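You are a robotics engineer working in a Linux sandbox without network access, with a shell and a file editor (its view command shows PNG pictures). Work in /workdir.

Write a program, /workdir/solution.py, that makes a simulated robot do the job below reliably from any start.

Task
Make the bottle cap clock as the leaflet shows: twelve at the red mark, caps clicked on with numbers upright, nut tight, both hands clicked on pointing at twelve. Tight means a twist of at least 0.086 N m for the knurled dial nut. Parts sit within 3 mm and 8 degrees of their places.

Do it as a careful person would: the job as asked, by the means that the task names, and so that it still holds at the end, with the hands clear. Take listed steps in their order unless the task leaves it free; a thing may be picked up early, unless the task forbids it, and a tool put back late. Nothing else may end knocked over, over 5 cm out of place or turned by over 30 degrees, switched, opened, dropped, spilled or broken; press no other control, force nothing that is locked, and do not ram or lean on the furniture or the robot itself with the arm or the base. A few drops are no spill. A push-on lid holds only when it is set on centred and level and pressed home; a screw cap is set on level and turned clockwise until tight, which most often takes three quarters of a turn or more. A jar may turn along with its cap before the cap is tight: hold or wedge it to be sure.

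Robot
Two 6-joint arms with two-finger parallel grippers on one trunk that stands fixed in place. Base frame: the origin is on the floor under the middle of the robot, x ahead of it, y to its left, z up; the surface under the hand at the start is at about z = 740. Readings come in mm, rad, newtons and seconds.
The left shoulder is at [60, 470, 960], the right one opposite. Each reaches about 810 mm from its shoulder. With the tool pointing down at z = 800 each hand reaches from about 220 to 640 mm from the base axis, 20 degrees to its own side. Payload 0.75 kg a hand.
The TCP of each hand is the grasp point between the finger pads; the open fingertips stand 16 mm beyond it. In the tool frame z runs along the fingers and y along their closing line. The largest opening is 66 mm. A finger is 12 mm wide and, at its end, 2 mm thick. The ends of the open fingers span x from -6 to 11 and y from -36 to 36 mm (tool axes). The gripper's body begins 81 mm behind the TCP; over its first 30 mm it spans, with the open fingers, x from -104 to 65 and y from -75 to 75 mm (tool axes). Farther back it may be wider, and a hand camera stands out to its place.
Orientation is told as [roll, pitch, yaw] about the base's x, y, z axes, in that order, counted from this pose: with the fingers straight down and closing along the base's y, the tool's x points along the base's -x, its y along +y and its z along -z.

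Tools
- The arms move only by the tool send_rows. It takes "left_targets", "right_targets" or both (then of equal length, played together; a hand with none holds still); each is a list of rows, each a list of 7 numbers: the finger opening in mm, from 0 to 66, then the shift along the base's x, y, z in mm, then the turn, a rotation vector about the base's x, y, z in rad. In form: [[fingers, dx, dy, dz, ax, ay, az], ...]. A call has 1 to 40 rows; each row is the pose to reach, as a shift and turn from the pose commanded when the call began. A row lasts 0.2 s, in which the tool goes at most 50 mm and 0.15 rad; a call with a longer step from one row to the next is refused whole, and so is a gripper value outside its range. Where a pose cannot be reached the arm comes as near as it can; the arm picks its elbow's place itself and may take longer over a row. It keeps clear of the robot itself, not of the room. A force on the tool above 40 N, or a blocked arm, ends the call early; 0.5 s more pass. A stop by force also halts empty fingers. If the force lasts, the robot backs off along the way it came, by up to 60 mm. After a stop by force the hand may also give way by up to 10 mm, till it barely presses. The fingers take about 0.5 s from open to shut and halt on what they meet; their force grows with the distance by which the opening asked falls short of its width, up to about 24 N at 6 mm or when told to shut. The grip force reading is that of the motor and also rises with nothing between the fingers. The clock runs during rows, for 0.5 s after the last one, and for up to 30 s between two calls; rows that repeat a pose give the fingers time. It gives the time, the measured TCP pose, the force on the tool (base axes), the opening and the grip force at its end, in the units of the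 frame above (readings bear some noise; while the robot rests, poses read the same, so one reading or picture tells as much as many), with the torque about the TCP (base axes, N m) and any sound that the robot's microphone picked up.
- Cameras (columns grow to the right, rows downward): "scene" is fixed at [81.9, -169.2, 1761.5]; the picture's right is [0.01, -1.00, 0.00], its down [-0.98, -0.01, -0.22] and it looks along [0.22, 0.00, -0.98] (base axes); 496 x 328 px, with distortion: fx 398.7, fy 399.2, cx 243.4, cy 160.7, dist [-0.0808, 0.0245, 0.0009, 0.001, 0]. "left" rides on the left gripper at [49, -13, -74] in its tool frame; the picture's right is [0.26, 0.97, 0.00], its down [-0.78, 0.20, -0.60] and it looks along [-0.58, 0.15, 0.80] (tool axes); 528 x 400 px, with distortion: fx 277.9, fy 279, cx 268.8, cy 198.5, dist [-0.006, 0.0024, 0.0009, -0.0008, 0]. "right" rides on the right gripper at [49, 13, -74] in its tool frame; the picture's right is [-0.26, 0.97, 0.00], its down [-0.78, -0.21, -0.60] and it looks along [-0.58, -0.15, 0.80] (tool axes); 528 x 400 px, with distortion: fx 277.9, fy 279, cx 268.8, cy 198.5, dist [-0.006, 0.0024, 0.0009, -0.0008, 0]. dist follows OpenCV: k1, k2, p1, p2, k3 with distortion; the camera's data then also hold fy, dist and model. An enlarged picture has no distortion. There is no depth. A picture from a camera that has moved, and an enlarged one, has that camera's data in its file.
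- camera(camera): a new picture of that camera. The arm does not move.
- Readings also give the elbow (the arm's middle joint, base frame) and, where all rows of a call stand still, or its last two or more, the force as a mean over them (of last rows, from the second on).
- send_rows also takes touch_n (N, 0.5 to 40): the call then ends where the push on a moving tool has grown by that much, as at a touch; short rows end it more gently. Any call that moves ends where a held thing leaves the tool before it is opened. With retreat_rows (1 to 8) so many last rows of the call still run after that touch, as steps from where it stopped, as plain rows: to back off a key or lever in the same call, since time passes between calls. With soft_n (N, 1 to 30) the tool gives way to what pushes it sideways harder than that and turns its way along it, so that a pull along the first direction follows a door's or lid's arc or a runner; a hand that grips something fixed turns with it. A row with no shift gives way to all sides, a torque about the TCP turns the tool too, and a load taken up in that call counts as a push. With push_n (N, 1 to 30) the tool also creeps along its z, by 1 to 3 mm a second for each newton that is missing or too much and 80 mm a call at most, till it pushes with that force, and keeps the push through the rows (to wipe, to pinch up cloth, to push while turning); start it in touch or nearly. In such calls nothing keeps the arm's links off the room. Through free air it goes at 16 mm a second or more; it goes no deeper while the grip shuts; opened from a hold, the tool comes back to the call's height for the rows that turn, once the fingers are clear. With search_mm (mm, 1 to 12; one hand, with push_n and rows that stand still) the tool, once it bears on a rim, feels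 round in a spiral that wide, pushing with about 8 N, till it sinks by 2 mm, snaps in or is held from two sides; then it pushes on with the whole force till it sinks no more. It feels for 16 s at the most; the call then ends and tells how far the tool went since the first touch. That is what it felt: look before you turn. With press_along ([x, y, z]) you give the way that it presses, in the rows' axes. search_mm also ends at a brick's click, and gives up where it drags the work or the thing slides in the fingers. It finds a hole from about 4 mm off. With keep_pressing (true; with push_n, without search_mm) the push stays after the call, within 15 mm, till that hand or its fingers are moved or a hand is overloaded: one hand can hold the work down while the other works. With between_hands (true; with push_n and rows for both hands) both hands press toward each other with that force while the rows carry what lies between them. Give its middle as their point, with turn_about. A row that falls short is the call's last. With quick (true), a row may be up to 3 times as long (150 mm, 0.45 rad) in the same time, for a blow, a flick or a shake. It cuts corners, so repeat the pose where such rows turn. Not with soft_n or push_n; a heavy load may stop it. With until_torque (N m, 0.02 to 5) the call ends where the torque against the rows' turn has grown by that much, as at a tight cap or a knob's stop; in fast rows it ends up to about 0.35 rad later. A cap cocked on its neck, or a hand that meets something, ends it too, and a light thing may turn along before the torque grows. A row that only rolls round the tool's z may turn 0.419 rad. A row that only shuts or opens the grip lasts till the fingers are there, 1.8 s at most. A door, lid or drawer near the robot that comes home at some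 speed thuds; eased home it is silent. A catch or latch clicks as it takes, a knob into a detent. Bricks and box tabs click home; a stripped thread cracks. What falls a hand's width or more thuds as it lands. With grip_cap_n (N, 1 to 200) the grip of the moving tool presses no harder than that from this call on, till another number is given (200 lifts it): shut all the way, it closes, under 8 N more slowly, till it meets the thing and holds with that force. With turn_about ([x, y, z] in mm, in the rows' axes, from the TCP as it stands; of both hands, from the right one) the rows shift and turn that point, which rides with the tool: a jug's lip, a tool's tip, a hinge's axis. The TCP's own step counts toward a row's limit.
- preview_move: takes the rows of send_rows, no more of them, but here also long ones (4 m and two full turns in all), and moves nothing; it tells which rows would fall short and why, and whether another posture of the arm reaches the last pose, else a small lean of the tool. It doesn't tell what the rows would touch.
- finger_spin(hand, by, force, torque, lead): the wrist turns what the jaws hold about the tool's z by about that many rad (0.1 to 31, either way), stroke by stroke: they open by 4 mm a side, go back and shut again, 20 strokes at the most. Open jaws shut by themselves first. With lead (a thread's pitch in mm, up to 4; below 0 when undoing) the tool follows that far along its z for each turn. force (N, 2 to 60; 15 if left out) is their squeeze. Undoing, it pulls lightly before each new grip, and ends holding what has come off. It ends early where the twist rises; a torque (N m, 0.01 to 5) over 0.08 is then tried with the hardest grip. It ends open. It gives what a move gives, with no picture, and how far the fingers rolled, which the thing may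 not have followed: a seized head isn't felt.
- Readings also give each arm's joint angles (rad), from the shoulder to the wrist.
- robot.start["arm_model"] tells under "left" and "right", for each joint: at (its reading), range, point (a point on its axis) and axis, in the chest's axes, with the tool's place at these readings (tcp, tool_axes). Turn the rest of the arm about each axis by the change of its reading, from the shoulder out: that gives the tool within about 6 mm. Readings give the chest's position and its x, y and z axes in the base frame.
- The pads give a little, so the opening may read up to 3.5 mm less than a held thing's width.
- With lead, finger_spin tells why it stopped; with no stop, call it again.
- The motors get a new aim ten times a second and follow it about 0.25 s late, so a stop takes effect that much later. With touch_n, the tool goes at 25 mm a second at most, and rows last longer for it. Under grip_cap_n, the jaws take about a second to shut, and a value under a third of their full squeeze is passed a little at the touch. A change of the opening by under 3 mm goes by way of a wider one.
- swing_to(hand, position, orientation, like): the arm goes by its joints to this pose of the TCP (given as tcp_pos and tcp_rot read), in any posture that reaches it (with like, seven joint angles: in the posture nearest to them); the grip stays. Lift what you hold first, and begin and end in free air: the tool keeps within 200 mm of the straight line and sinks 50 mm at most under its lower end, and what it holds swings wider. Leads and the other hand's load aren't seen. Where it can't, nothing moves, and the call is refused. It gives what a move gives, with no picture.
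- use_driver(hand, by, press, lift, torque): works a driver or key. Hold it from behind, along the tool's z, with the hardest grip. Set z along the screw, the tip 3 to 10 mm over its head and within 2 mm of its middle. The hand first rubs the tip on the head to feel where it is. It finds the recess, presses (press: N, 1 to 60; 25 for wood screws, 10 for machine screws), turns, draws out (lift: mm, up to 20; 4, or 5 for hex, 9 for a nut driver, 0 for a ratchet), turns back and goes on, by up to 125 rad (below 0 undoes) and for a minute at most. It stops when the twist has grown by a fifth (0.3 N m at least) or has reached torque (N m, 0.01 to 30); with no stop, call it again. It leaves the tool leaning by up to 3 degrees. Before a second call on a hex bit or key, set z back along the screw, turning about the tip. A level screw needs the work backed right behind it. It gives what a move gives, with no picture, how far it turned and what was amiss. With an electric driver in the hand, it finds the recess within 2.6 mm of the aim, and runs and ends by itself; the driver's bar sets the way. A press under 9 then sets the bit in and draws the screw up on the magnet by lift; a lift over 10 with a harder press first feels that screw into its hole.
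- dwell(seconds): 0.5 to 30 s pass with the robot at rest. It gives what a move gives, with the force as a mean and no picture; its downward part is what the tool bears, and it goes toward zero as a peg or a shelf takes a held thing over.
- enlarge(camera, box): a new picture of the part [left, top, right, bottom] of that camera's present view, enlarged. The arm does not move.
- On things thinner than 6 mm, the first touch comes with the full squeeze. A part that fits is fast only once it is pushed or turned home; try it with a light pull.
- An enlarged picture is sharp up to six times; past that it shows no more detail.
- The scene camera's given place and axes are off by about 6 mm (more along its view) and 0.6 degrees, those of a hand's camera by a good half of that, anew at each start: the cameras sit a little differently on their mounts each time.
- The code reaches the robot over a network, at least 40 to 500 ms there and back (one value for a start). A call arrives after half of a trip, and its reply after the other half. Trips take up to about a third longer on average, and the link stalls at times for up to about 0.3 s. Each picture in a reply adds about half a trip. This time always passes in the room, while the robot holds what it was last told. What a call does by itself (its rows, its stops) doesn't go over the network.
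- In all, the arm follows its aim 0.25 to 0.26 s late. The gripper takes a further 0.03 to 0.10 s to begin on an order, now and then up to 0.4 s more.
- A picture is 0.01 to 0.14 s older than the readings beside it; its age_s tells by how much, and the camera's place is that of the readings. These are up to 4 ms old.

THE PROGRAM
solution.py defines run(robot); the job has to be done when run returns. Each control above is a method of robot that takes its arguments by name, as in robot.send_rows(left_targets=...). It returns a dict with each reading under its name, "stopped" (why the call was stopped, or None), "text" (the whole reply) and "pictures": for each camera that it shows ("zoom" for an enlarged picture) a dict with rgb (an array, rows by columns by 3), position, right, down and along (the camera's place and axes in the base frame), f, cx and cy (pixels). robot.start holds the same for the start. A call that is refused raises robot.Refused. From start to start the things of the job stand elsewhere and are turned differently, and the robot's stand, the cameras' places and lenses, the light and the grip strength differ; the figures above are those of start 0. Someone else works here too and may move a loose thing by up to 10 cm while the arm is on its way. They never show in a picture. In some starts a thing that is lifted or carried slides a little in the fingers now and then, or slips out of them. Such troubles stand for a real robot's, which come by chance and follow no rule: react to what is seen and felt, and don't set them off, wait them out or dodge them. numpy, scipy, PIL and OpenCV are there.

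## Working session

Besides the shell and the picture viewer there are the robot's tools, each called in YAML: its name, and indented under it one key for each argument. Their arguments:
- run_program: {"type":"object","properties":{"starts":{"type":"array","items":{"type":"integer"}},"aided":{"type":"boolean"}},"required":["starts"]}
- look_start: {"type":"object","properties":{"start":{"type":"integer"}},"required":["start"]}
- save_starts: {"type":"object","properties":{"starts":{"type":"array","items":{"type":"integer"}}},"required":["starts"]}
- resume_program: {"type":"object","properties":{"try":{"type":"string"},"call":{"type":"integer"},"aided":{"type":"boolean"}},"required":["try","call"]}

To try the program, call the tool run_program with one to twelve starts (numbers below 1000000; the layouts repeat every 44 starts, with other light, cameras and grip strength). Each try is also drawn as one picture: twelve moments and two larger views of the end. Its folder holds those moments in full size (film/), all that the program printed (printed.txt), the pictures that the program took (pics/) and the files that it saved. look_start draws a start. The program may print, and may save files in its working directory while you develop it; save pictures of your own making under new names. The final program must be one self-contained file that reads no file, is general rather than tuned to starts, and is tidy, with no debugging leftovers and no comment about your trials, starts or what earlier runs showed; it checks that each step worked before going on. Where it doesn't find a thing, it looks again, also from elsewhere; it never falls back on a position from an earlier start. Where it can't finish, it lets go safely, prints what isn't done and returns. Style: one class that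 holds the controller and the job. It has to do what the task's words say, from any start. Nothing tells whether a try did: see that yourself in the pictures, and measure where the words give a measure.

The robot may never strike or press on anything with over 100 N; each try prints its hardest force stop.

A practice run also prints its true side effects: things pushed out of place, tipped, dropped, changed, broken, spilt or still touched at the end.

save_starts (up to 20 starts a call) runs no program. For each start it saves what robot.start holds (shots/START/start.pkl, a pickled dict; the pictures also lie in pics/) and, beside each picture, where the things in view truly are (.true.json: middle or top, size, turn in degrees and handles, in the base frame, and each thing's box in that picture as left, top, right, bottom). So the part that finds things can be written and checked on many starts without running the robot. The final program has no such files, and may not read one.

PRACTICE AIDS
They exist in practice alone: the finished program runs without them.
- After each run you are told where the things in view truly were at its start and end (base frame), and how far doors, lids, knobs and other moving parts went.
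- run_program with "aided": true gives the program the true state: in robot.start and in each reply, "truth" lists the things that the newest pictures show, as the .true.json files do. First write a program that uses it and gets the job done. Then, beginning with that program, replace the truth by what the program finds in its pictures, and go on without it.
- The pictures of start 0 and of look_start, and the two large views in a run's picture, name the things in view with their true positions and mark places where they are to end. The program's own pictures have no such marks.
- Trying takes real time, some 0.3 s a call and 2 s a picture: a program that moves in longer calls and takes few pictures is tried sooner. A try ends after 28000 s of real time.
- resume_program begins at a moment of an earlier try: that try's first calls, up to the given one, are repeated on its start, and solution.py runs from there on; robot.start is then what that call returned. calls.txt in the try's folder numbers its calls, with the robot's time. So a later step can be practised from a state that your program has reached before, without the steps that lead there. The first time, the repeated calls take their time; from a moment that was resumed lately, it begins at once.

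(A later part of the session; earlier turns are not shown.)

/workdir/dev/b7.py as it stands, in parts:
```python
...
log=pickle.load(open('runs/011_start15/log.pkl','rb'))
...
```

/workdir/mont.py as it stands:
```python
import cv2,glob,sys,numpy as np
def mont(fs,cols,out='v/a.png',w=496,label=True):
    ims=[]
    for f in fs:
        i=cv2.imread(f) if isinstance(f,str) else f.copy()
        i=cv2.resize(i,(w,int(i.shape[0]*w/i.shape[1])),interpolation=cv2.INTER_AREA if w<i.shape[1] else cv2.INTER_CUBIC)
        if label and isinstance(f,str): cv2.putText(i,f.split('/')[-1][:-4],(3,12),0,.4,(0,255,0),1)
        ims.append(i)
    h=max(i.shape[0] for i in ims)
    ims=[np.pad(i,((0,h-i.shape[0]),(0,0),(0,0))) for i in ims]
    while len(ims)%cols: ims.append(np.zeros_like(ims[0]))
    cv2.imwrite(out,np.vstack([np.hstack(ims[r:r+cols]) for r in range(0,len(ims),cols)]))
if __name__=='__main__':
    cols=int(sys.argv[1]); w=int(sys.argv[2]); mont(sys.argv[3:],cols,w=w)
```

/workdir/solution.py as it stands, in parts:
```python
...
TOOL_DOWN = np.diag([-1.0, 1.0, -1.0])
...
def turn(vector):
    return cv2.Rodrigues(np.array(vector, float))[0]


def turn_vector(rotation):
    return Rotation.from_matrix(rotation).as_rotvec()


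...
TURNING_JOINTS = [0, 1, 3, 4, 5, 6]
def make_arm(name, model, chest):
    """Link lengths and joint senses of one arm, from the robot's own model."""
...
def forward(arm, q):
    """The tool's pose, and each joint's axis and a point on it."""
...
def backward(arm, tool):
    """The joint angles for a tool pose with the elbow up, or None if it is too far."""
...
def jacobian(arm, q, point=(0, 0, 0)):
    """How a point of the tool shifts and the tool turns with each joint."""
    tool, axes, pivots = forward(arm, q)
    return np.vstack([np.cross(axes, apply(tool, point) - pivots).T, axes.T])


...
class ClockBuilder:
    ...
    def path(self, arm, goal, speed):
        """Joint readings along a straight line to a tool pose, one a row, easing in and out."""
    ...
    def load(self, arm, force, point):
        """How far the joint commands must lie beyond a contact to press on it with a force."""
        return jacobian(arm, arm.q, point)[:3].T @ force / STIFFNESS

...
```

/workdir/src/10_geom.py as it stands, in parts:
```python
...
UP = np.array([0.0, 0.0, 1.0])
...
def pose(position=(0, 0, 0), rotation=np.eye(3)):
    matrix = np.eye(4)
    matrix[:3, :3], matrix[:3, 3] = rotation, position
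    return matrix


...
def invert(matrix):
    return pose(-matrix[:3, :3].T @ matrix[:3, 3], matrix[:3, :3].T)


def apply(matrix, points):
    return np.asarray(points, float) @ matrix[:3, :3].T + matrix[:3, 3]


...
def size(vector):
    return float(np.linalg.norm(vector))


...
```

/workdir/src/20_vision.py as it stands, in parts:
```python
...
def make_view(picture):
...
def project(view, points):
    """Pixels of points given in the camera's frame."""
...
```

View /workdir/v/a.png

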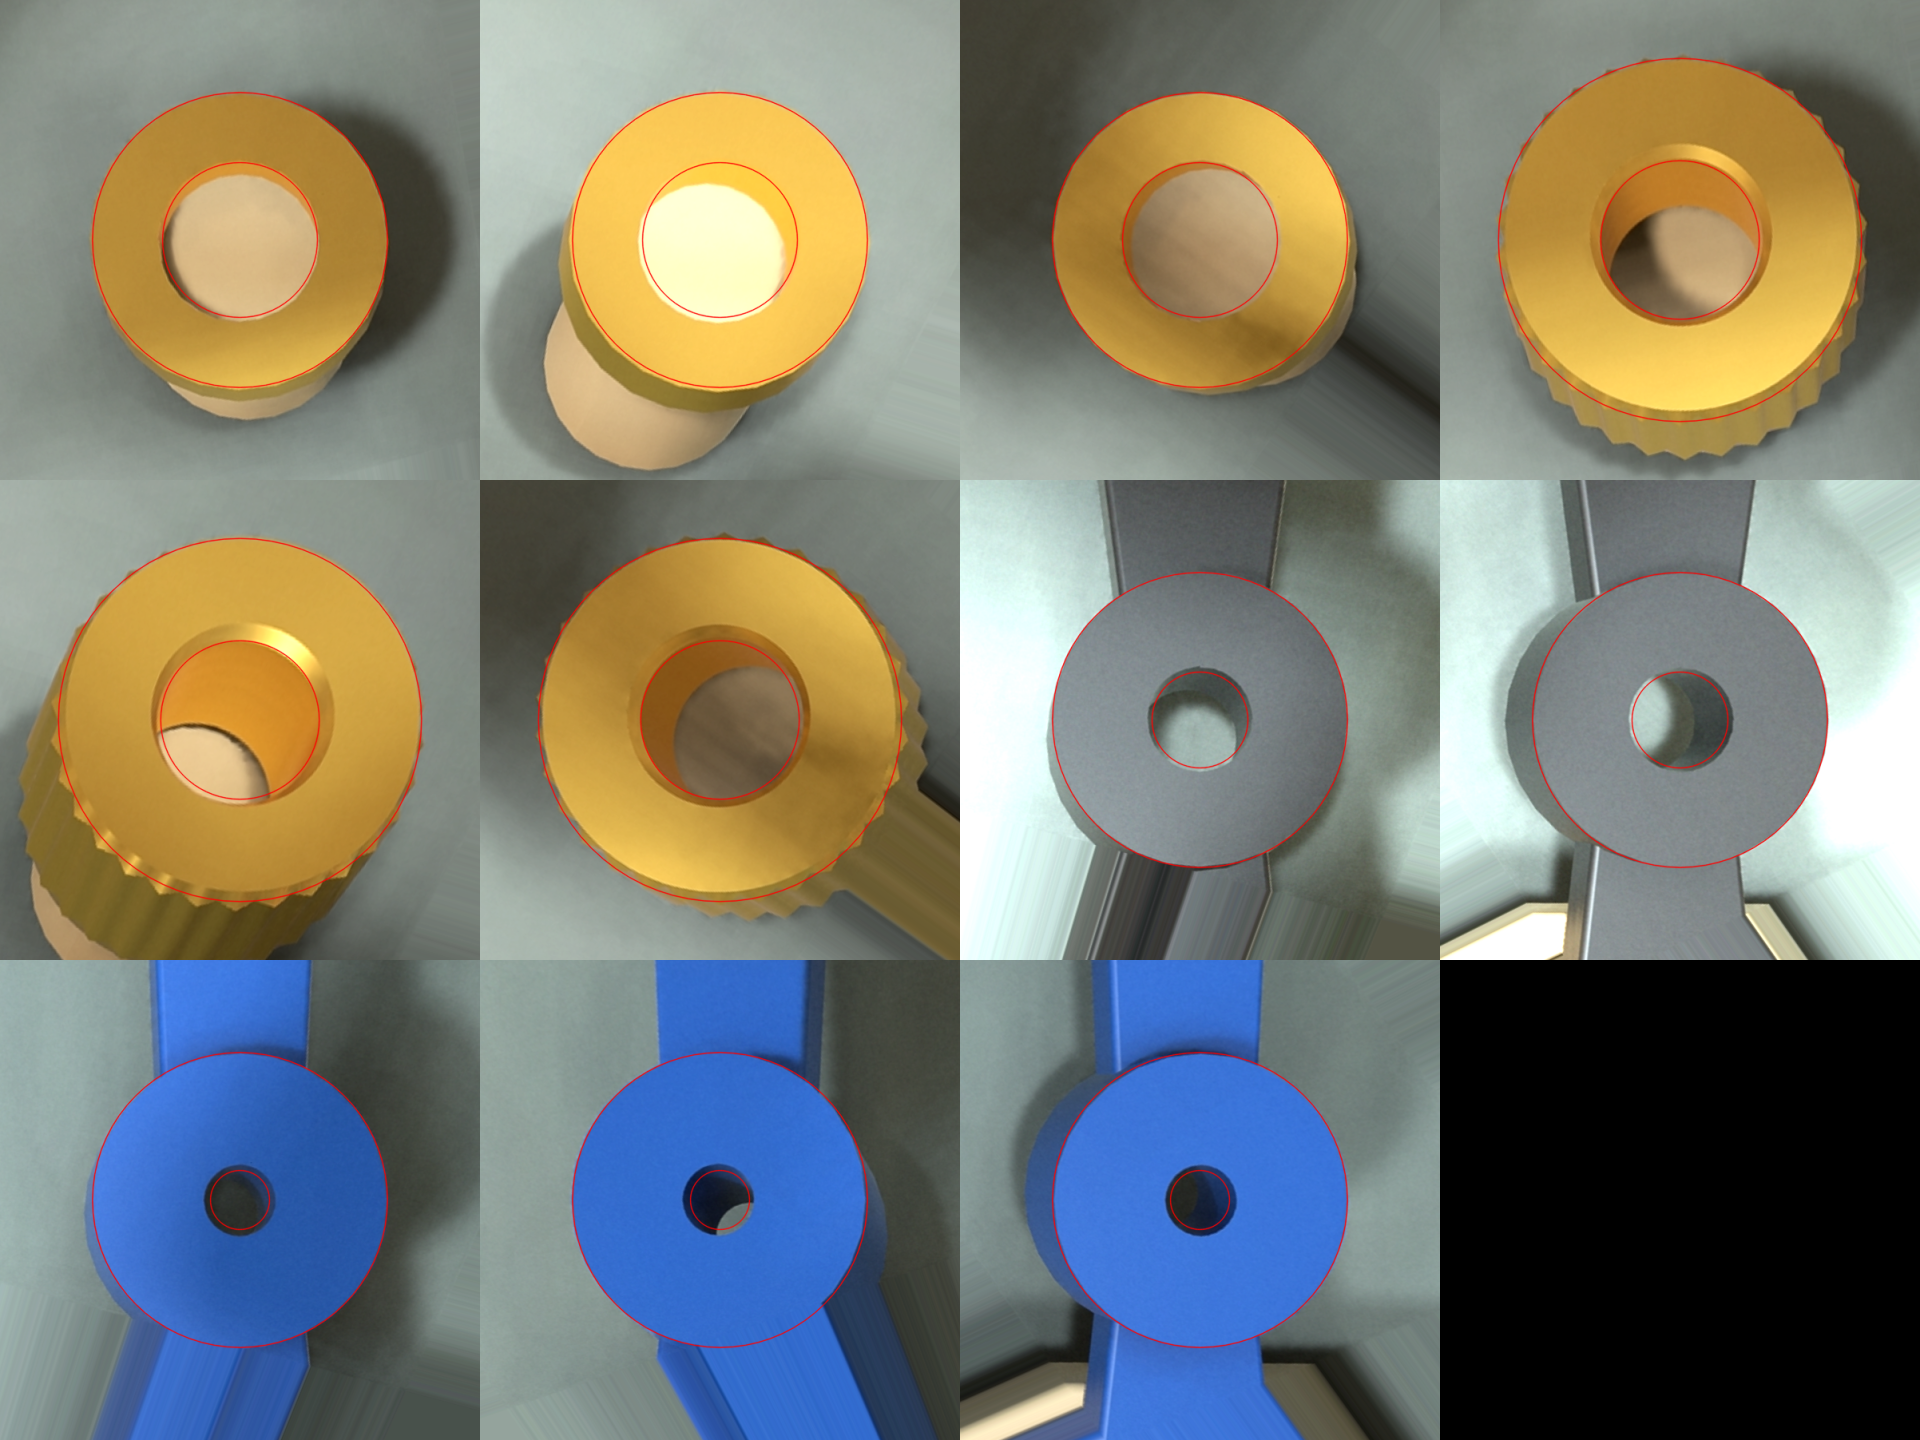

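```bash
cd /workdir && cat > dev/b8.py <<'EOF'
exec(open('dev/b7.py').read().split('ims=[]')[0])
def rect(e,W,x0,x1,y0,y1,s,gain=1.6,g=5):
    v=make_view(e['pic']); U,V=np.meshgrid(np.arange(x0,x1,1/s),np.arange(y1,y0,-1/s)); P=apply(invert(e['C'])@W,np.stack([U,V,0*U],-1)); px=project(v,P).astype(np.float32)
    im=np.clip(cv2.remap(e['pic']['rgb'],px[...,0],px[...,1],cv2.INTER_CUBIC)[...,::-1]*gain,0,255).astype(np.uint8).copy(); o=im.copy()
    for x in range(int(np.ceil(x0/g))*g,int(x1)+1,g): cv2.line(o,(round((x-x0)*s),0),(round((x-x0)*s),9999),(0,0,255),1); cv2.putText(im,str(x),(round((x-x0)*s)+2,12),0,.45,(0,0,0),1)
    for y in range(int(np.ceil(y0/g))*g,int(y1)+1,g): cv2.line(o,(0,round((y1-y)*s)),(9999,round((y1-y)*s)),(0,0,255),1); cv2.putText(im,str(y),(2,round((y1-y)*s)-2),0,.45,(0,0,0),1)
    return cv2.addWeighted(im,.65,o,.35,0)
if __name__=='__main__':
  D=log[-1]['D']; R=D[:3,:3]
  ims=[rect(log[26],pose([351,-338,763.2],R),-25,80,-11,11,18,2.2),rect(log[28],pose([351.5,-337.7,763.2],R),-25,80,-11,11,18,2.2),rect(log[30],pose([446.4,-338.2,763.2],R),-25,80,-11,11,18),rect(log[34],pose([446.6,-337.8,763.2],R),-25,80,-11,11,18)]
  cv2.imwrite('v/a.png',np.vstack(ims))
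  ims=[]
  for i in (1,17,16):
    e=log[i]; D=e['D']; d=e['C'][:3,3]-D[:3,3]; print('elev',np.degrees(np.arctan2(d[2]-10,size(d[:2])))); d[2]=0; d/=size(d); W=pose(D[:3,3],np.array([np.cross(UP,d),UP,d]).T)
    ims.append(rect(e,W,-8,8,-6,27,32,1.1,2))
  cv2.imwrite('v/b.png',np.hstack(ims))
EOF
python3 dev/b8.py
```

```text
elev 29.292473548510586
elev 30.11424866916672
elev 60.821707590586385
```

View /workdir/v/a.png

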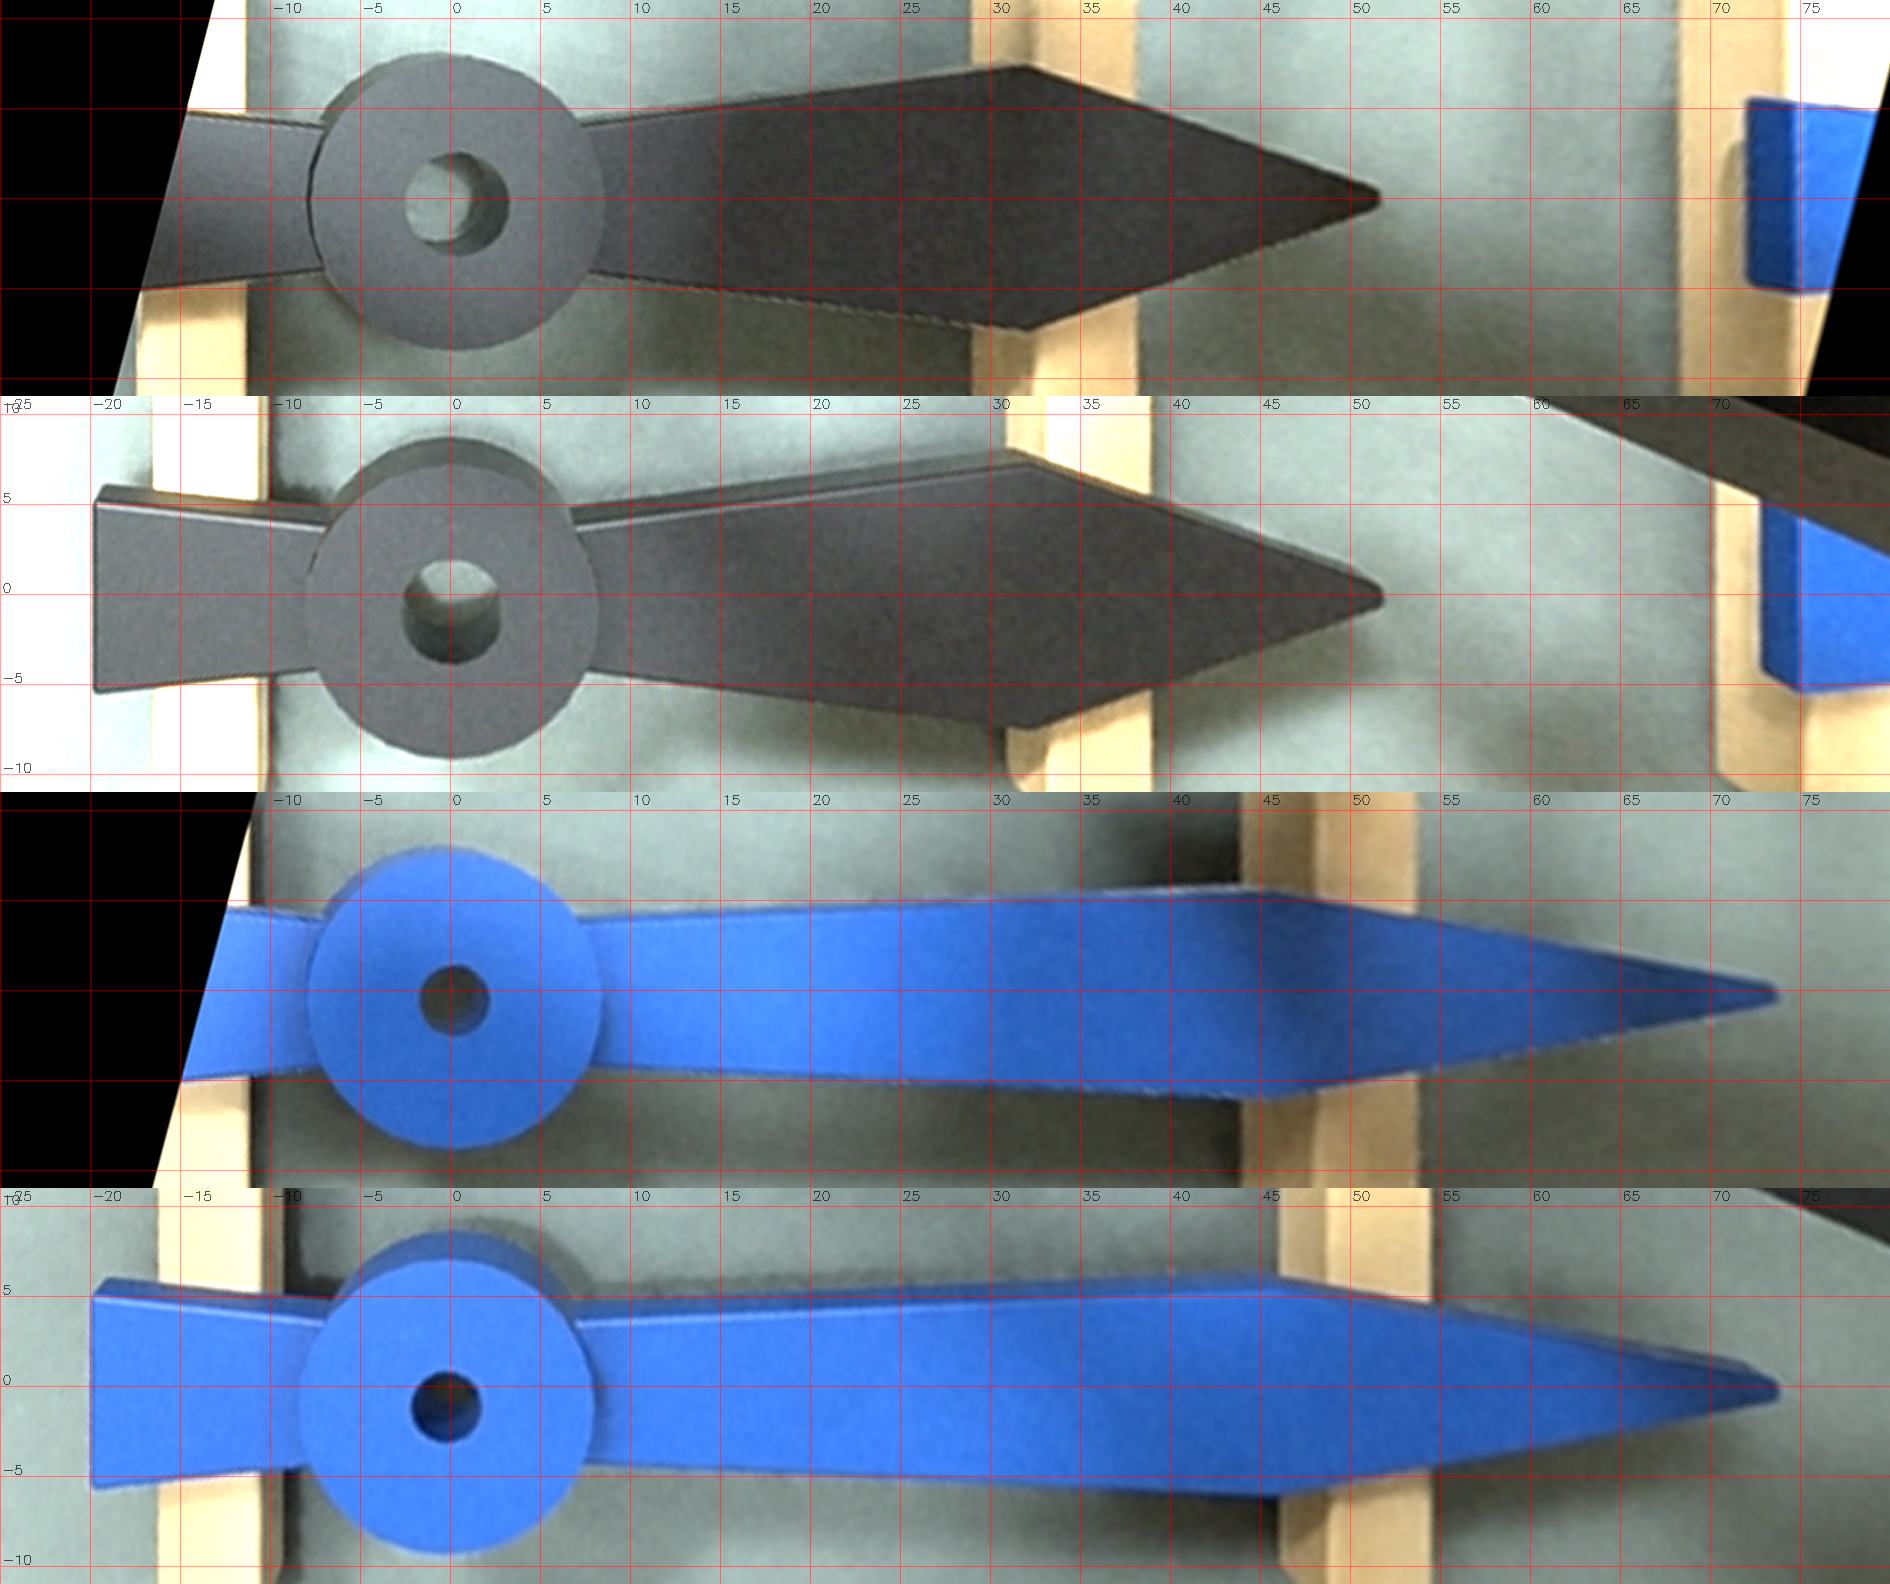

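View /workdir/v/b.png

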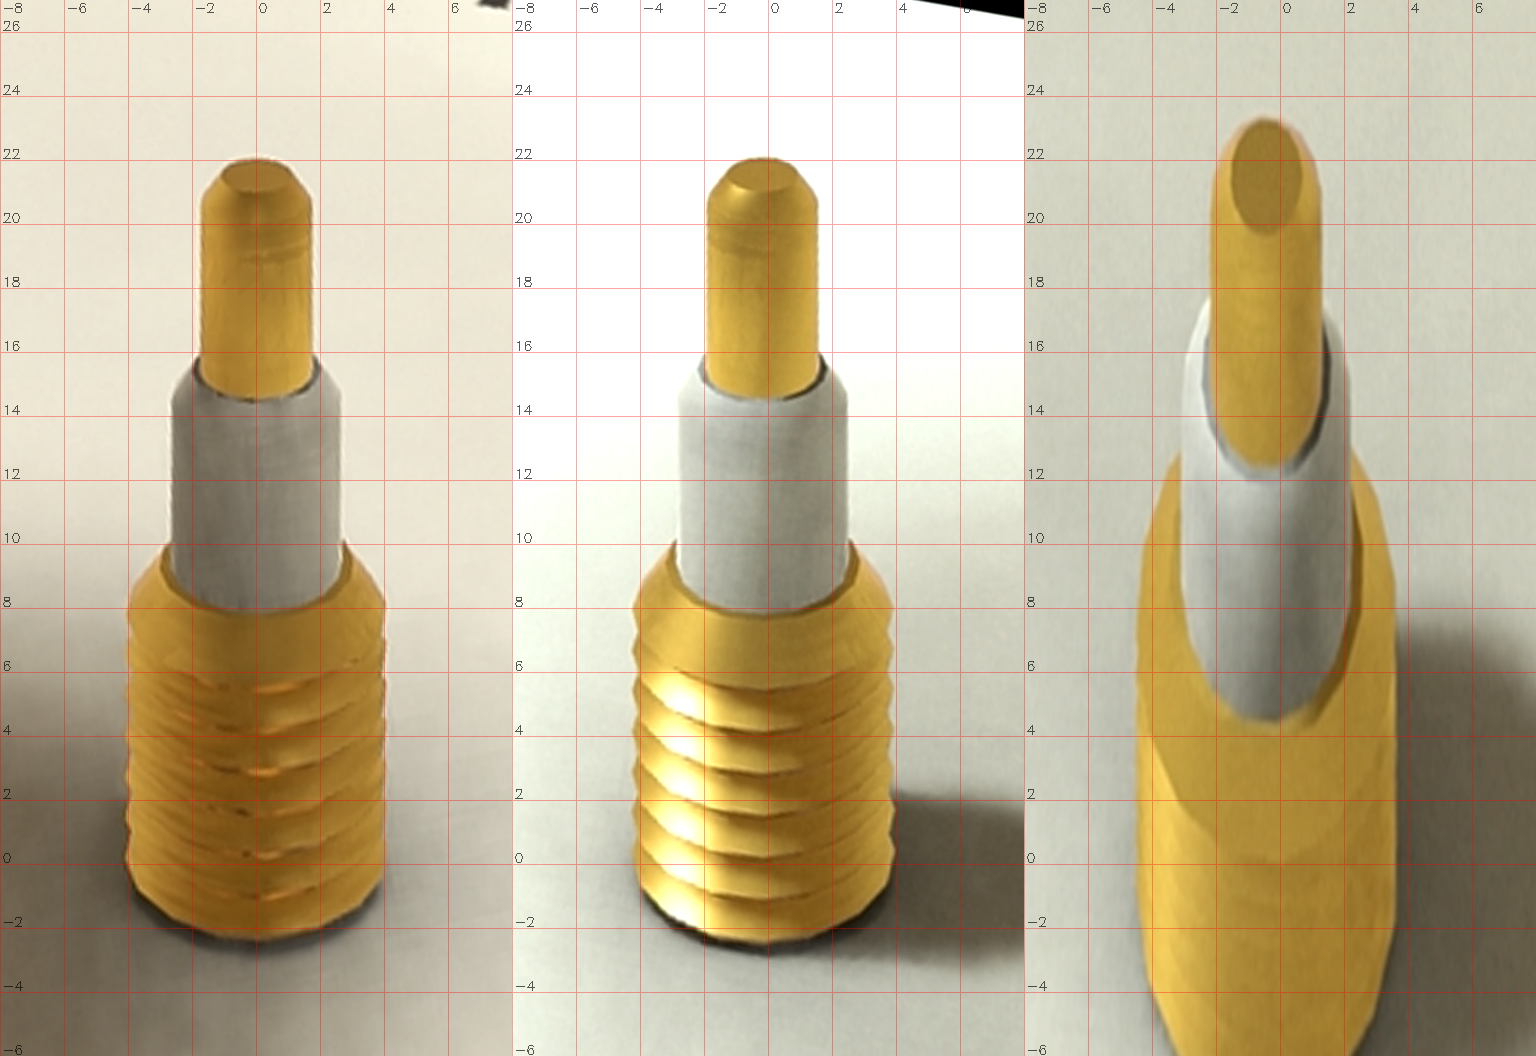

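```bash
cd /workdir && cat > dev/b9.py <<'EOF'
import sys; sys.path.insert(0,'/workdir')
import pickle
from solution import *
np.set_printoptions(precision=2,suppress=True,linewidth=200)
log=[e for e in pickle.load(open('runs/012_start11/log.pkl','rb')) if e['tag']=='force']
st=pickle.load(open('shots/11/start.pkl','rb')); a=make_arm('right',st['arm_model']['right'],np.array(st['chest position']))
X=[];Y=[];W=[]
for e in log:
    J=jacobian(a,e['q']); tau=-J.T@np.r_[e['F'],np.array(e['T'])*1000]/1000; d=(e['cmd']-e['q'])*1000; X.append(d);Y.append(tau);W.append(e['what'])
    if e['what'].startswith('push') or e['what']=='cap6': print(e['what'],'d',d,'tau',tau)
X=np.array(X);Y=np.array(Y);W=np.array(W)
for w in set(W): X[W==w]-=X[W==w].mean(0); Y[W==w]-=Y[W==w].mean(0)
print('K',(X*Y).sum(0)/(X*X).sum(0)*1000,(Y*Y).sum(0)/(X*Y).sum(0)*1000)
EOF
python3 dev/b9.py
```

```text
push0 d [ -1.29 -19.06  10.1   -0.97 -17.56  -1.86] tau [-0.04  0.12 -0.56 -0.05 -0.45 -0.04]
push0 d [ -0.96 -19.65  16.05  -0.73 -18.28  -2.21] tau [-0.02  0.1  -0.46 -0.08 -0.33 -0.03]
push0 d [ -0.4  -18.13  18.21   0.93 -15.22  -1.37] tau [ 0.06  1.64  0.73  0.06 -0.06  0.06]
push0 d [ -0.38 -10.84  22.25   0.27 -16.    -1.52] tau [-0.05  5.31  2.98 -0.08  0.02  0.01]
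push0 d [ -0.73   0.87  27.59  -0.01 -16.58  -2.25] tau [-0.03  7.11  3.66 -0.14 -0.13 -0.04]
push0 d [ -0.6   12.4   33.28  -1.28 -17.78  -2.21] tau [-0.26  8.98  4.58 -0.2  -0.15  0.02]
push0 d [ -0.84 -10.51  22.07   1.71 -16.34  -2.29] tau [ 0.02  4.74  2.84 -0.07  0.26 -0.05]
push0 d [ -0.84 -33.22  10.29   4.29 -13.75  -2.24] tau [-0.03  0.2   0.33 -0.01  0.19 -0.03]
push0.5 d [  1.16 -17.75   5.49  27.71  -9.48 -29.6 ] tau [0.23 0.41 0.37 0.05 0.17 0.04]
push0.5 d [  0.84 -13.21   9.33  -8.28  -7.71   8.5 ] tau [-0.25  0.74  0.65 -0.05  0.24 -0.03]
push0.5 d [  1.09 -10.35  12.78  18.31  -5.67 -19.55] tau [0.16 2.53 1.89 0.03 0.7  0.02]
push0.5 d [ 2.94 -2.9  17.61  0.2   4.62  4.33] tau [0.1  4.41 3.71 0.   1.44 0.01]
push0.5 d [ 2.46  8.31 25.54  7.78 19.16 -5.22] tau [0.19 6.69 5.72 0.02 2.16 0.02]
push0.5 d [ 2.24 20.13 34.64 12.26 28.22 -7.42] tau [ 0.07 10.11  8.48  0.04  3.29  0.06]
push0.5 d [  3.5   -1.94  19.2  -13.57  -6.03  13.89] tau [0.22 5.46 3.56 0.04 1.15 0.04]
push0.5 d [  1.78 -24.03   2.04   4.9   -7.28  -2.69] tau [ 0.18 -0.    0.26  0.03  0.08  0.02]
cap6 d [  0.99 -14.8    5.76  -1.3   -6.44  -1.43] tau [ 0.25  0.44  0.18  0.1  -0.15  0.01]
cap6 d [  0.47 -18.23   8.95  -0.96 -12.62  -0.61] tau [ 0.49  1.02  0.15  0.25 -0.4   0.03]
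cap6 d [  0.68 -11.57  12.71   7.05 -16.37  -0.57] tau [ 0.55  2.38  1.06  0.52 -0.5   0.07]
cap6 d [  0.68  -4.88  16.62  14.92 -20.24   2.27] tau [ 0.36  4.65  2.41  0.95 -0.57  0.18]
cap6 d [  1.82   5.81  22.84  22.79 -25.61   4.72] tau [ 0.87  6.77  3.27  1.38 -1.02  0.22]
cap6 d [  4.71  16.32  30.2   24.92 -29.61  13.44] tau [ 0.9  10.06  4.6   1.81 -1.58  0.3 ]
K [ 40.78 226.7  235.99  31.56  75.16   0.99] [349.73 242.39 261.89  51.22  88.37  61.35]
```

```bash
cd /workdir && grep -h -E "bias|sync" runs/0{09,10,11}*/printed.txt | cut -c1-260; python3 - <<'EOF'
import pickle
R=pickle.load(open('/workdir/runs/012_start11/replies.pkl','rb'))
for n,k,r in R[:5]: print(n,{a:(b if len(str(b))<150 else str(b)[-150:]) for a,b in k.items()}); print(r['text'][:1100]); print()
EOF
```

```text
    d=q-s.qe(h); s.rows(h,[K.fk(q+s.bias[h]+np.sign(d)*BAND*(np.abs(d)>.002))]*2+[K.fk(q+s.bias[h])],tag='fine')
    d=q-s.qe(h); s.rows(h,[K.fk(q+s.bias[h]+np.sign(d)*BAND*(np.abs(d)>.002))]*2+[K.fk(q+s.bias[h])],tag='fine')
sync [-0.36  7.61  1.82  2.83  1.71 -0.18]
sync [ 0.47  5.73  2.39 -0.81  1.    0.26]
left True 3.0 mount shift [ 3.75 -1.1  -6.28] [418.19 -35.92  -0.4   -0.  ] bias [  0.15 -26.27  -7.19   1.08  -0.46   0.05] [6.58 8.21 5.74 4.32 3.78 6.4 ]
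right True 3.0 mount shift [-0.01  0.31 -1.62] [418.35 -32.76   1.8   -0.  ] bias [  0.01 -22.35  -7.16  -1.19  -4.04   0.48] [ 5.91 11.    2.76  5.49  2.55  3.88]
swing_to {'hand': 'left', 'position': [352.57342654993533, 2.0865568603098175, 985.2009158246453], 'orientation': [-0.006085520421472362, -0.0033091277626156046, -0.005611208212549338], 'like': [1.0116227338372603, 0.821682162483357, 0.0, 0.5858230431930168, 0.00047021241440064424, 1.758175819584077, 1.0060906467057613]}
time: 0.8
left_tcp_pos: [352.1, 2.2, 970.4]
left_tcp_rot: [0.017, 0.014, -0.007]
left_contact_force: [2.6, -4.1, 1.2]
left_torque: [0.05, -0.02, 0.0]
left_gripper_width: 65.9
left_gripper_force: 0.1
left_joint angles: [1.012, 0.82, 0.0, 0.585, 0.003, 1.758, 1.005]
left_elbow: [198.0, 250.0, 1121.0]
right_tcp_pos: [332.8, -378.4, 1032.2]
right_tcp_rot: [-0.005, 0.017, 0.002]
right_contact_force: [0.0, 0.6, -0.3]
right_torque: [-0.03, 0.01, -0.02]
right_gripper_width: 65.9
right_gripper_force: 0.0
right_joint angles: [0.323, -0.216, 0.0, 1.901, 0.002, 1.477, 0.321]
right_elbow: [54.0, -472.1, 1266.1]
chest position: [-0.2, 0.1, 960.1]
chest axes: [[1.0, 0.0, 0.0], [0.0, 1.0, 0.0], [0.0, 0.0, 1.0]]

send_rows {'left_targets': '768779119908], [66.0, 4.355217420568238, 306.29222641462604, -62.194566489292356, -0.008801768208022758, -0.023894230810588724, 0.005679300681414854]]'}
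time: 5.0
left_tcp_pos: [354.1, 310.4, 915.8]
left_tcp_rot: [-0.006, -0.007, 0.002]
left_contact_force: [0.3, -0.9, -0.6]
left_torque: [-0.02, -0.06, 0.0]
left_gripper_width: 65.9
left_gripper_force: 0.1
left_joint angles: [0.496, 0.031, 0.0, 2.035, 0.002, 1.068, 0.496]
left_elbow: [120.1, 437.2, 1258.0]
right_tcp_pos: [332.9, -378.2, 1032.2]
right_tcp_rot: [-0.003, 0.017, 0.002]
right_contact_force: [-0.9, 0.2, 0.1]
right_torque: [0.02, 0.01, -0.02]
right_gripper_width: 65.9
right_gripper_force: 0.1
right_joint angles: [0.323, -0.216, 0.0, 1.901, 0.002, 1.477, 0.321]
right_elbow: [54.0, -472.1, 1266.1]
left joints allow a turn about the tool's z of: [3.491, -2.443]
chest position: [-0.2, 0.1, 960.1]
chest axes: [[1.0, 0.0, 0.0], [0.0, 1.0, 0.0], [0.0, 0.0, 1.0]]

swing_to {'hand': 'right', 'position': [334.4874594617715, -377.63239215785546, 1041.4980010788126], 'orientation': [0.0024944304516482667, -0.0006977387099902366, 0.0018672269583619428], 'like': [0.3225789556964755, -0.24595485815286594, 0.0, 1.9297845638401259, 0.002154790187811213, 1.4873146285388694, 0.3205327367428476]}
time: 5.9
left_tcp_pos: [354.0, 310.4, 915.8]
left_tcp_rot: [-0.006, -0.007, 0.002]
left_contact_force: [0.9, -0.6, -0.4]
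left_torque: [0.0, -0.08, 0.02]
left_gripper_width: 65.9
left_gripper_force: 0.0
left_joint angles: [0.496, 0.031, 0.0, 2.035, 0.002, 1.068, 0.496]
left_elbow: [120.1, 437.2, 1258.0]
right_tcp_pos: [331.4, -378.8, 1033.1]
right_tcp_rot: [-0.007, 0.026, 0.002]
right_contact_force: [-2.1, -0.8, -2.3]
right_torque: [0.01, -0.07, -0.01]
right_gripper_width: 65.9
right_gripper_force: 0.2
right_joint angles: [0.323, -0.216, 0.0, 1.897, 0.002, 1.489, 0.321]
right_elbow: [54.0, -472.1, 1266.1]
chest position: [-0.2, 0.1, 960.1]
chest axes: [[1.0, 0.0, 0.0], [0.0, 1.0, 0.0], [0.0, 0.0, 1.0]]

send_rows {'right_targets': '5921546045422], [66.0, 22.442330329507854, 69.25220649620513, -118.4940919906843, 0.012335965245931571, -0.026526636908555227, -0.001896767744358689]]'}
time: 8.1
left_tcp_pos: [354.0, 310.5, 915.9]
left_tcp_rot: [-0.006, -0.007, 0.002]
left_contact_force: [0.6, -0.5, -0.5]
left_torque: [-0.01, -0.04, 0.03]
left_gripper_width: 65.9
left_gripper_force: 0.1
left_joint angles: [0.496, 0.031, 0.0, 2.035, 0.003, 1.068, 0.496]
left_elbow: [120.1, 437.2, 1258.0]
right_tcp_pos: [353.8, -310.4, 916.1]
right_tcp_rot: [0.002, -0.005, -0.003]
right_contact_force: [0.5, -0.4, -0.1]
right_torque: [0.06, -0.07, 0.04]
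right_gripper_width: 65.9
right_gripper_force: 0.0
right_joint angles: [0.499, 0.031, 0.0, 2.033, -0.002, 1.072, 0.501]
right_elbow: [120.9, -437.1, 1257.9]
right joints allow a turn about the tool's z of: [2.443, -3.491]
chest position: [-0.2, 0.1, 960.1]
chest axes: [[1.0, 0.0, 0.0], [0.0, 1.0, 0.0], [0.0, 0.0, 1.0]]

camera {'camera': 'scene'}
taken
```

```bash
cd /workdir && cat > dev/b10.py <<'EOF'
import sys; sys.path.insert(0,'/workdir')
import pickle
from solution import *
np.set_printoptions(precision=1,suppress=True,linewidth=200)
for run,s in (('012_start11',11),('012_start0',0)):
  R=pickle.load(open(f'runs/{run}/replies.pkl','rb'))
  st=pickle.load(open(f'shots/{s}/start.pkl','rb')); a=make_arm('right',st['arm_model']['right'],np.array(st['chest position']))
  cmd=None; print(run)
  for i,(n,k,r) in enumerate(R[:40]):
    if n=='swing_to' and k['hand']=='right': cmd=pose(k['position'],Rotation.from_euler('xyz',k['orientation']).as_matrix()@TOOL_DOWN)
    elif n=='send_rows' and 'right_targets' in k: row=np.array(k['right_targets'][-1]); cmd=pose(cmd[:3,3]+row[1:4],turn(row[4:])@cmd[:3,:3])
    else: continue
    q=np.array(r['right_joint angles'])[TURNING_JOINTS]*a.signs; M=forward(a,q)[0]
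    print(i,n,'q',q.round(2).tolist(),'d',(backward(a,cmd)-q)*1000,'cart',cmd[:3,3]-M[:3,3],turn_vector(cmd[:3,:3]@M[:3,:3].T)*1000)
EOF
python3 dev/b10.py
```

```text
012_start11
2 swing_to q [0.32, -0.22, 1.9, 0.0, 1.49, 0.32] d [ -0.4 -54.   25.8   0.2  -1.7  -0.5] cart [-9.2 -3.2  8.3] [  9.6 -28.3   0. ]
3 send_rows q [0.5, 0.03, 2.03, -0.0, 1.07, 0.5] d [ -1.1 -56.4  35.1   2.   -4.1  -3.1] cart [-7.6 -4.2  9.9] [ 13.7 -21.5   1.1]
5 send_rows q [0.76, 0.47, 1.47, 0.0, 1.19, -0.0] d [  2.5 -58.1  32.6  -2.6  -5.6   0.3] cart [-4.  -2.9 18.5] [ 19.8 -24.2   3.1]
8 send_rows q [0.76, 0.52, 1.47, 0.06, 1.16, 1.29] d [ -1.7 -60.7  32.8  -0.7   2.1   2.8] cart [-3.3 -4.5 20. ] [ 17.2 -19.   -4.1]
10 send_rows q [0.76, 0.52, 1.46, 0.05, 1.16, -1.27] d [ -2.5 -59.9  37.    1.8  -0.   -1.6] cart [-4.  -5.1 18.6] [ 17.  -15.4  -1.6]
12 send_rows q [0.74, 0.23, 2.11, 0.05, 0.26, 0.03] d [ -1.7 -60.5  37.    6.1  -5.1  -6.6] cart [-4.9 -5.1 16. ] [ 19.9 -20.7  -0.5]
14 send_rows q [0.59, 0.32, 1.98, 0.71, 0.56, -1.26] d [ -0.1 -54.7  33.3   0.3  -4.6  -0.9] cart [-4.5 -3.6 15. ] [ 12.3 -22.2  -1.8]
16 send_rows q [0.89, 0.32, 1.98, -0.6, 0.56, 1.25] d [  0.6 -61.8  36.2   0.3   2.9   4. ] cart [-4.5 -5.5 17.1] [ 19.3 -15.   -4.3]
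18 send_rows q [0.74, 0.55, 1.5, 0.06, 0.9, 0.0] d [ -1.9 -58.7  31.3  -1.9  -5.6  -0.4] cart [-1.2 -2.9 21. ] [ 20.9 -25.5  -0.9]
20 send_rows q [0.74, 0.47, 1.61, 0.05, 1.08, 2.19] d [ -0.9 -67.7  36.5  -0.8  -2.7  -0.7] cart [-3.4 -3.8 21.2] [ 22.2 -25.6   0. ]
22 send_rows q [0.76, 0.52, 1.52, 0.05, 1.3, 0.0] d [ -0.9 -64.3  38.3   4.7  -2.5  -3.3] cart [-4.4 -3.5 19.2] [ 23.2 -17.7   0.1]
24 send_rows q [0.77, 0.58, 1.51, 0.06, 1.06, -0.01] d [ -2.8 -60.8  35.7  -2.7  -7.    4.2] cart [-0.9 -3.5 19.8] [ 20.3 -24.6  -6. ]
27 send_rows q [0.77, 0.54, 1.58, 0.06, 1.02, -0.0] d [ -1.7 -69.   39.3  -1.9   1.1   3.5] cart [-3.  -4.4 22. ] [ 18.6 -21.5  -4.1]
28 send_rows q [0.77, 0.59, 1.61, 0.05, 0.95, 0.0] d [ -1.7 -59.   34.2   2.1  -2.6  -2.6] cart [-1.8 -2.4 19.1] [ 20.2 -18.6  -0.4]
29 send_rows q [0.77, 0.59, 1.61, 0.06, 0.94, 0.0] d [ -1.8 -62.8  36.7  -1.   -2.9   1.3] cart [-1.5 -2.8 20.3] [ 19.6 -21.5  -2.6]
30 send_rows q [0.77, 0.59, 1.61, 0.06, 0.94, 0.0] d [ -1.7 -49.8  35.6  -1.4  -4.3  -1.3] cart [-2.4 -3.8 14.5] [ 11.9 -14.2   0.3]
31 send_rows q [0.77, 0.6, 1.6, 0.05, 0.93, 0.0] d [ -1.7 -51.1  41.6  -0.5  -3.8  -1.4] cart [-3.9 -5.1 13.7] [  9.  -10.   -0.2]
33 send_rows q [0.77, 0.61, 1.61, 0.05, 0.93, 0.0] d [ -1.7 -48.5  43.5   0.7  -0.9  -1.4] cart [-5.3 -6.1 12.1] [ 4.5 -3.9 -0.8]
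34 send_rows q [0.77, 0.61, 1.61, 0.05, 0.93, 0.0] d [ -1.7 -40.9  47.3   0.7  -1.8  -1.4] cart [-7.1 -7.8  7.6] [-2.8  3.6 -0.8]
35 send_rows q [0.77, 0.61, 1.61, 0.05, 0.93, 0.0] d [ -1.7 -29.4  52.2  -0.7  -2.1  -1.4] cart [ -9.7 -10.6   1.3] [-14.8  14.4   0.1]
36 send_rows q [0.77, 0.61, 1.61, 0.05, 0.93, 0.0] d [ -1.7 -18.   58.1  -2.1  -3.3  -1.5] cart [-12.5 -13.6  -5.3] [-26.8  25.2   0.9]
38 send_rows q [0.77, 0.61, 1.61, 0.05, 0.93, 0.0] d [ -1.7 -40.9  47.3   1.   -2.   -1.4] cart [-7.1 -7.8  7.6] [-2.5  3.7 -1. ]
39 send_rows q [0.77, 0.61, 1.61, 0.05, 0.93, 0.0] d [ -1.7 -63.8  35.6   3.6   0.7  -1.3] cart [-1.9 -2.2 21.1] [ 21.2 -17.8  -2.4]
012_start0
2 swing_to q [0.13, 0.06, 1.64, 0.0, 1.47, 0.13] d [  0.4 -23.2  -6.5   0.8  -3.5   0.2] cart [ 0.7  0.4 10.5] [  5.1 -32.8   0.1]
3 send_rows q [0.5, 0.03, 2.03, 0.0, 1.07, 0.5] d [ -0.4 -15.5  -8.   -2.    0.1  -4.4] cart [3.2 1.2 7.4] [  9.6 -21.4   4.9]
5 send_rows q [0.82, 0.39, 1.62, 0.0, 1.14, -0.01] d [  5.3 -17.5  -8.9  -3.   -5.5   5.2] cart [ 2.2  5.  10.2] [ 21.6 -23.7   1.3]
8 send_rows q [0.82, 0.43, 1.61, 0.05, 1.1, 1.29] d [  0.5 -15.2  -8.7  -4.9   2.1   6.8] cart [3.  2.3 9.1] [ 12.8 -17.8  -4.1]
10 send_rows q [0.84, 0.44, 1.61, 0.04, 1.1, -1.27] d [  0.5 -22.4  -7.8   0.8   0.6  -0.5] cart [ 2.7  3.6 12.1] [ 22.5 -19.3   0.6]
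12 send_rows q [0.81, 0.15, 2.22, 0.05, 0.23, -0.01] d [  0.8 -12.   -5.3  -0.8  -8.6   0.3] cart [3.1 3.5 7.5] [ 18.2 -18.4   0.8]
14 send_rows q [0.65, 0.27, 2.08, 0.75, 0.54, -1.36] d [ -0.6 -16.8  -8.6   7.8   1.8 -11.1] cart [3.8 3.6 9.9] [ 18.9 -20.8   4.4]
16 send_rows q [1.2, -0.13, 2.46, -0.59, 0.59, 1.18] d [  0.3  -3.3 -10.6  -3.6   3.3   7.3] cart [2.  3.4 4. ] [11.9 -6.5 -5.2]
18 send_rows q [1.04, 0.14, 2.0, 0.03, 0.91, -0.04] d [ -1.5 -13.5  -9.8   0.9  -7.4   0.9] cart [3.4 4.8 8. ] [ 26.8 -14.9  -3. ]
20 send_rows q [1.03, 0.04, 2.1, 0.03, 1.09, 2.15] d [  2.  -11.9  -7.   -1.3   2.1  -3.1] cart [1.1 2.6 5.4] [14.1 -9.5  5.8]
22 send_rows q [1.04, 0.1, 2.02, 0.03, 1.32, -0.04] d [ -1.6 -13.2 -10.2   3.5   0.7  -1.8] cart [1.9 3.7 5.9] [21.4 -8.5 -1.8]
24 send_rows q [1.03, 0.17, 2.0, 0.03, 1.07, -0.05] d [  3.  -10.4  -8.4   1.6  -1.8   4.7] cart [1.  4.3 5.5] [18.1 -9.7 -2.7]
27 send_rows q [1.04, 0.24, 2.09, 0.03, 0.91, -0.04] d [  3.9 -15.3  -2.9   2.4  -6.8  -1.4] cart [0.8 4.7 5.5] [ 22.4 -11.1   3.5]
28 send_rows q [1.04, 0.31, 2.1, 0.03, 0.83, -0.04] d [ -1.8 -12.2  -5.1  -0.1  -3.   -0.8] cart [2.9 3.7 4.9] [ 17.5 -10.3  -0.9]
29 send_rows q [1.04, 0.25, 2.12, 0.01, 0.8, -0.03] d [  0.2 -16.3  -8.2   1.3  -2.   -0.6] cart [2.8 5.3 7.2] [ 23.3 -12.5  -0.2]
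30 send_rows q [1.04, 0.25, 2.14, 0.02, 0.78, -0.04] d [  1.2 -15.5  -7.1   2.7  -5.1   1.7] cart [2.4 5.7 6.7] [ 24.8 -12.5  -2.5]
31 send_rows q [1.04, 0.25, 2.14, 0.02, 0.78, -0.04] d [  0.8 -15.1  -6.6   2.9  -7.7  -0.7] cart [2.6 5.8 6.5] [ 26.4 -13.2  -0.7]
32 send_rows q [1.04, 0.25, 2.14, 0.04, 0.77, -0.04] d [  0.9 -15.   -6.8  -8.4  -1.9   2.3] cart [3.4 4.1 6.5] [ 17.5 -17.    4.6]
33 send_rows q [1.04, 0.25, 2.14, 0.02, 0.77, -0.04] d [  0.7 -15.1  -6.9   5.3  -4.2  -0.4] cart [2.1 5.5 6.6] [ 24.5 -10.1  -2.8]
34 send_rows q [1.04, 0.25, 2.14, 0.03, 0.77, -0.04] d [  0.6 -15.7  -6.6  -1.6  -3.    1. ] cart [2.8 4.7 6.7] [ 21.2 -13.8   0.8]
35 send_rows q [1.04, 0.25, 2.14, 0.03, 0.77, -0.04] d [  1.  -15.6  -7.2  -1.7   3.1  -0.9] cart [2.2 3.9 6.8] [ 16.4 -10.9   3.2]
36 send_rows q [1.04, 0.25, 2.14, 0.02, 0.78, -0.04] d [  1.  -15.9  -6.6   2.2  -4.8  -1. ] cart [2.4 5.4 6.7] [ 24.3 -12.5   0.3]
37 send_rows q [1.04, 0.29, 2.14, 0.03, 0.75, -0.04] d [-3.2  0.3 -1.2  2.7 -4.1 -5.9] cart [1.3 0.8 0.1] [ 5.3 -1.   0.6]
38 send_rows q [1.04, 0.3, 2.14, 0.03, 0.75, -0.04] d [-1.2 -3.2  1.9  2.3 -5.7 -5.9] cart [0.5 0.7 0.7] [ 6.9 -2.2  2.9]
```

```bash
cd /workdir && tail -22 runs/011_start15/printed.txt | cut -c1-330 | head -14; python3 - <<'EOF'
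import pickle,json,glob
R=pickle.load(open('/workdir/runs/012_start11/replies.pkl','rb'))
for i in (31,32,33,35,36,37,38,47,48,49,50):
    n,k,r=R[i]; print(i,n,r.get('time'),r.get('right_tcp_pos'),r.get('right_tcp_rot'),r.get('right_contact_force'),r.get('right_gripper_width'))
for f in sorted(glob.glob('/workdir/runs/012_start11/pics/0[345]*right.json')): j=json.load(open(f)); print(f[-14:],j['position'],j['along'],j.get('age_s'))
EOF
```

```text
right True 3.0 mount shift [-0.01  0.31 -1.62] [418.35 -32.76   1.8   -0.  ] bias [  0.01 -22.35  -7.16  -1.19  -4.04   0.48] [ 5.91 11.    2.76  5.49  2.55  3.88]
skip hour 0.6
settle True
0 0 [1.79 2.   6.29] [-0.7, -0.96, 1.09] 
0 3 [-0.52  0.64  1.85] [0.15, -0.59, 9.41] (array([-0.44,  0.14,  1.65]), 116)
0 6 [-0.04  1.25  1.67] [3.02, 2.0, 18.88] 
0 10 [-0.    1.33  1.53] [3.53, 2.77, 30.37] 
  [123] send_rows stopped in row 3 (right hand): the force on the tool passed its limit at 43 N (the readings are from after the stop); the commanded pose is now the measured one ['stops so far: 1, the hardest at 43 N', 'stopped in row 3 (right hand): the force on the tool passed its limit at 43 N (the readings are from after th
0 15 [-2.29  2.5   2.07] [5.39, 3.53, 38.29] 
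  [124] send_rows stopped in row 4 (right hand): the force on the tool passed its limit at 48 N (the readings are from after the stop); the commanded pose is now the measured one ['stops so far: 2, the hardest at 48 N', 'stopped in row 4 (right hand): the force on the tool passed its limit at 48 N (the readings are from after th
Traceback (most recent call last):
31 send_rows 65.8 [384.9, -142.9, 796.0] [0.044, -0.002, 0.736] [-0.7, -1.1, 1.5] 0.0
32 camera None None None None None
33 send_rows 67.5 [384.8, -144.0, 792.7] [0.042, 0.002, 0.738] [-0.6, -0.7, 4.8] 0.0
35 send_rows 70.4 [384.9, -144.0, 792.6] [0.04, 0.002, 0.738] [-0.3, -0.7, 16.0] 0.0
36 send_rows 71.8 [384.9, -144.1, 792.6] [0.04, 0.002, 0.738] [0.7, -0.4, 19.6] 0.0
37 camera None None None None None
38 send_rows 73.4 [384.8, -144.0, 792.7] [0.04, 0.002, 0.738] [0.7, 1.4, 8.5] 0.0
47 send_rows 87.1 [384.6, -154.0, 799.7] [0.037, -0.496, 0.707] [1.7, 0.5, -0.8] 0.0
48 send_rows 88.3 [384.4, -152.0, 800.3] [0.047, -0.501, 0.701] [2.0, 2.0, -1.0] 0.0
49 send_rows 89.5 [384.1, -152.5, 800.1] [0.044, -0.499, 0.709] [1.5, 2.7, -1.1] 0.0
50 send_rows 90.8 [384.0, -152.9, 800.0] [0.044, -0.499, 0.709] [1.8, 0.8, -1.0] 0.0
031_right.json [335.9, -182.1, 942.4] [0.3793, 0.1851, -0.9066] 0.043
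033_right.json [352.8, -157.8, 907.3] [0.4979, 0.3075, -0.8109] 0.051
041_right.json [342.8, -167.9, 871.0] [0.5077, 0.3005, -0.8074] 0.048
047_right.json [342.7, -168.6, 867.8] [0.5069, 0.2973, -0.8091] 0.037
```

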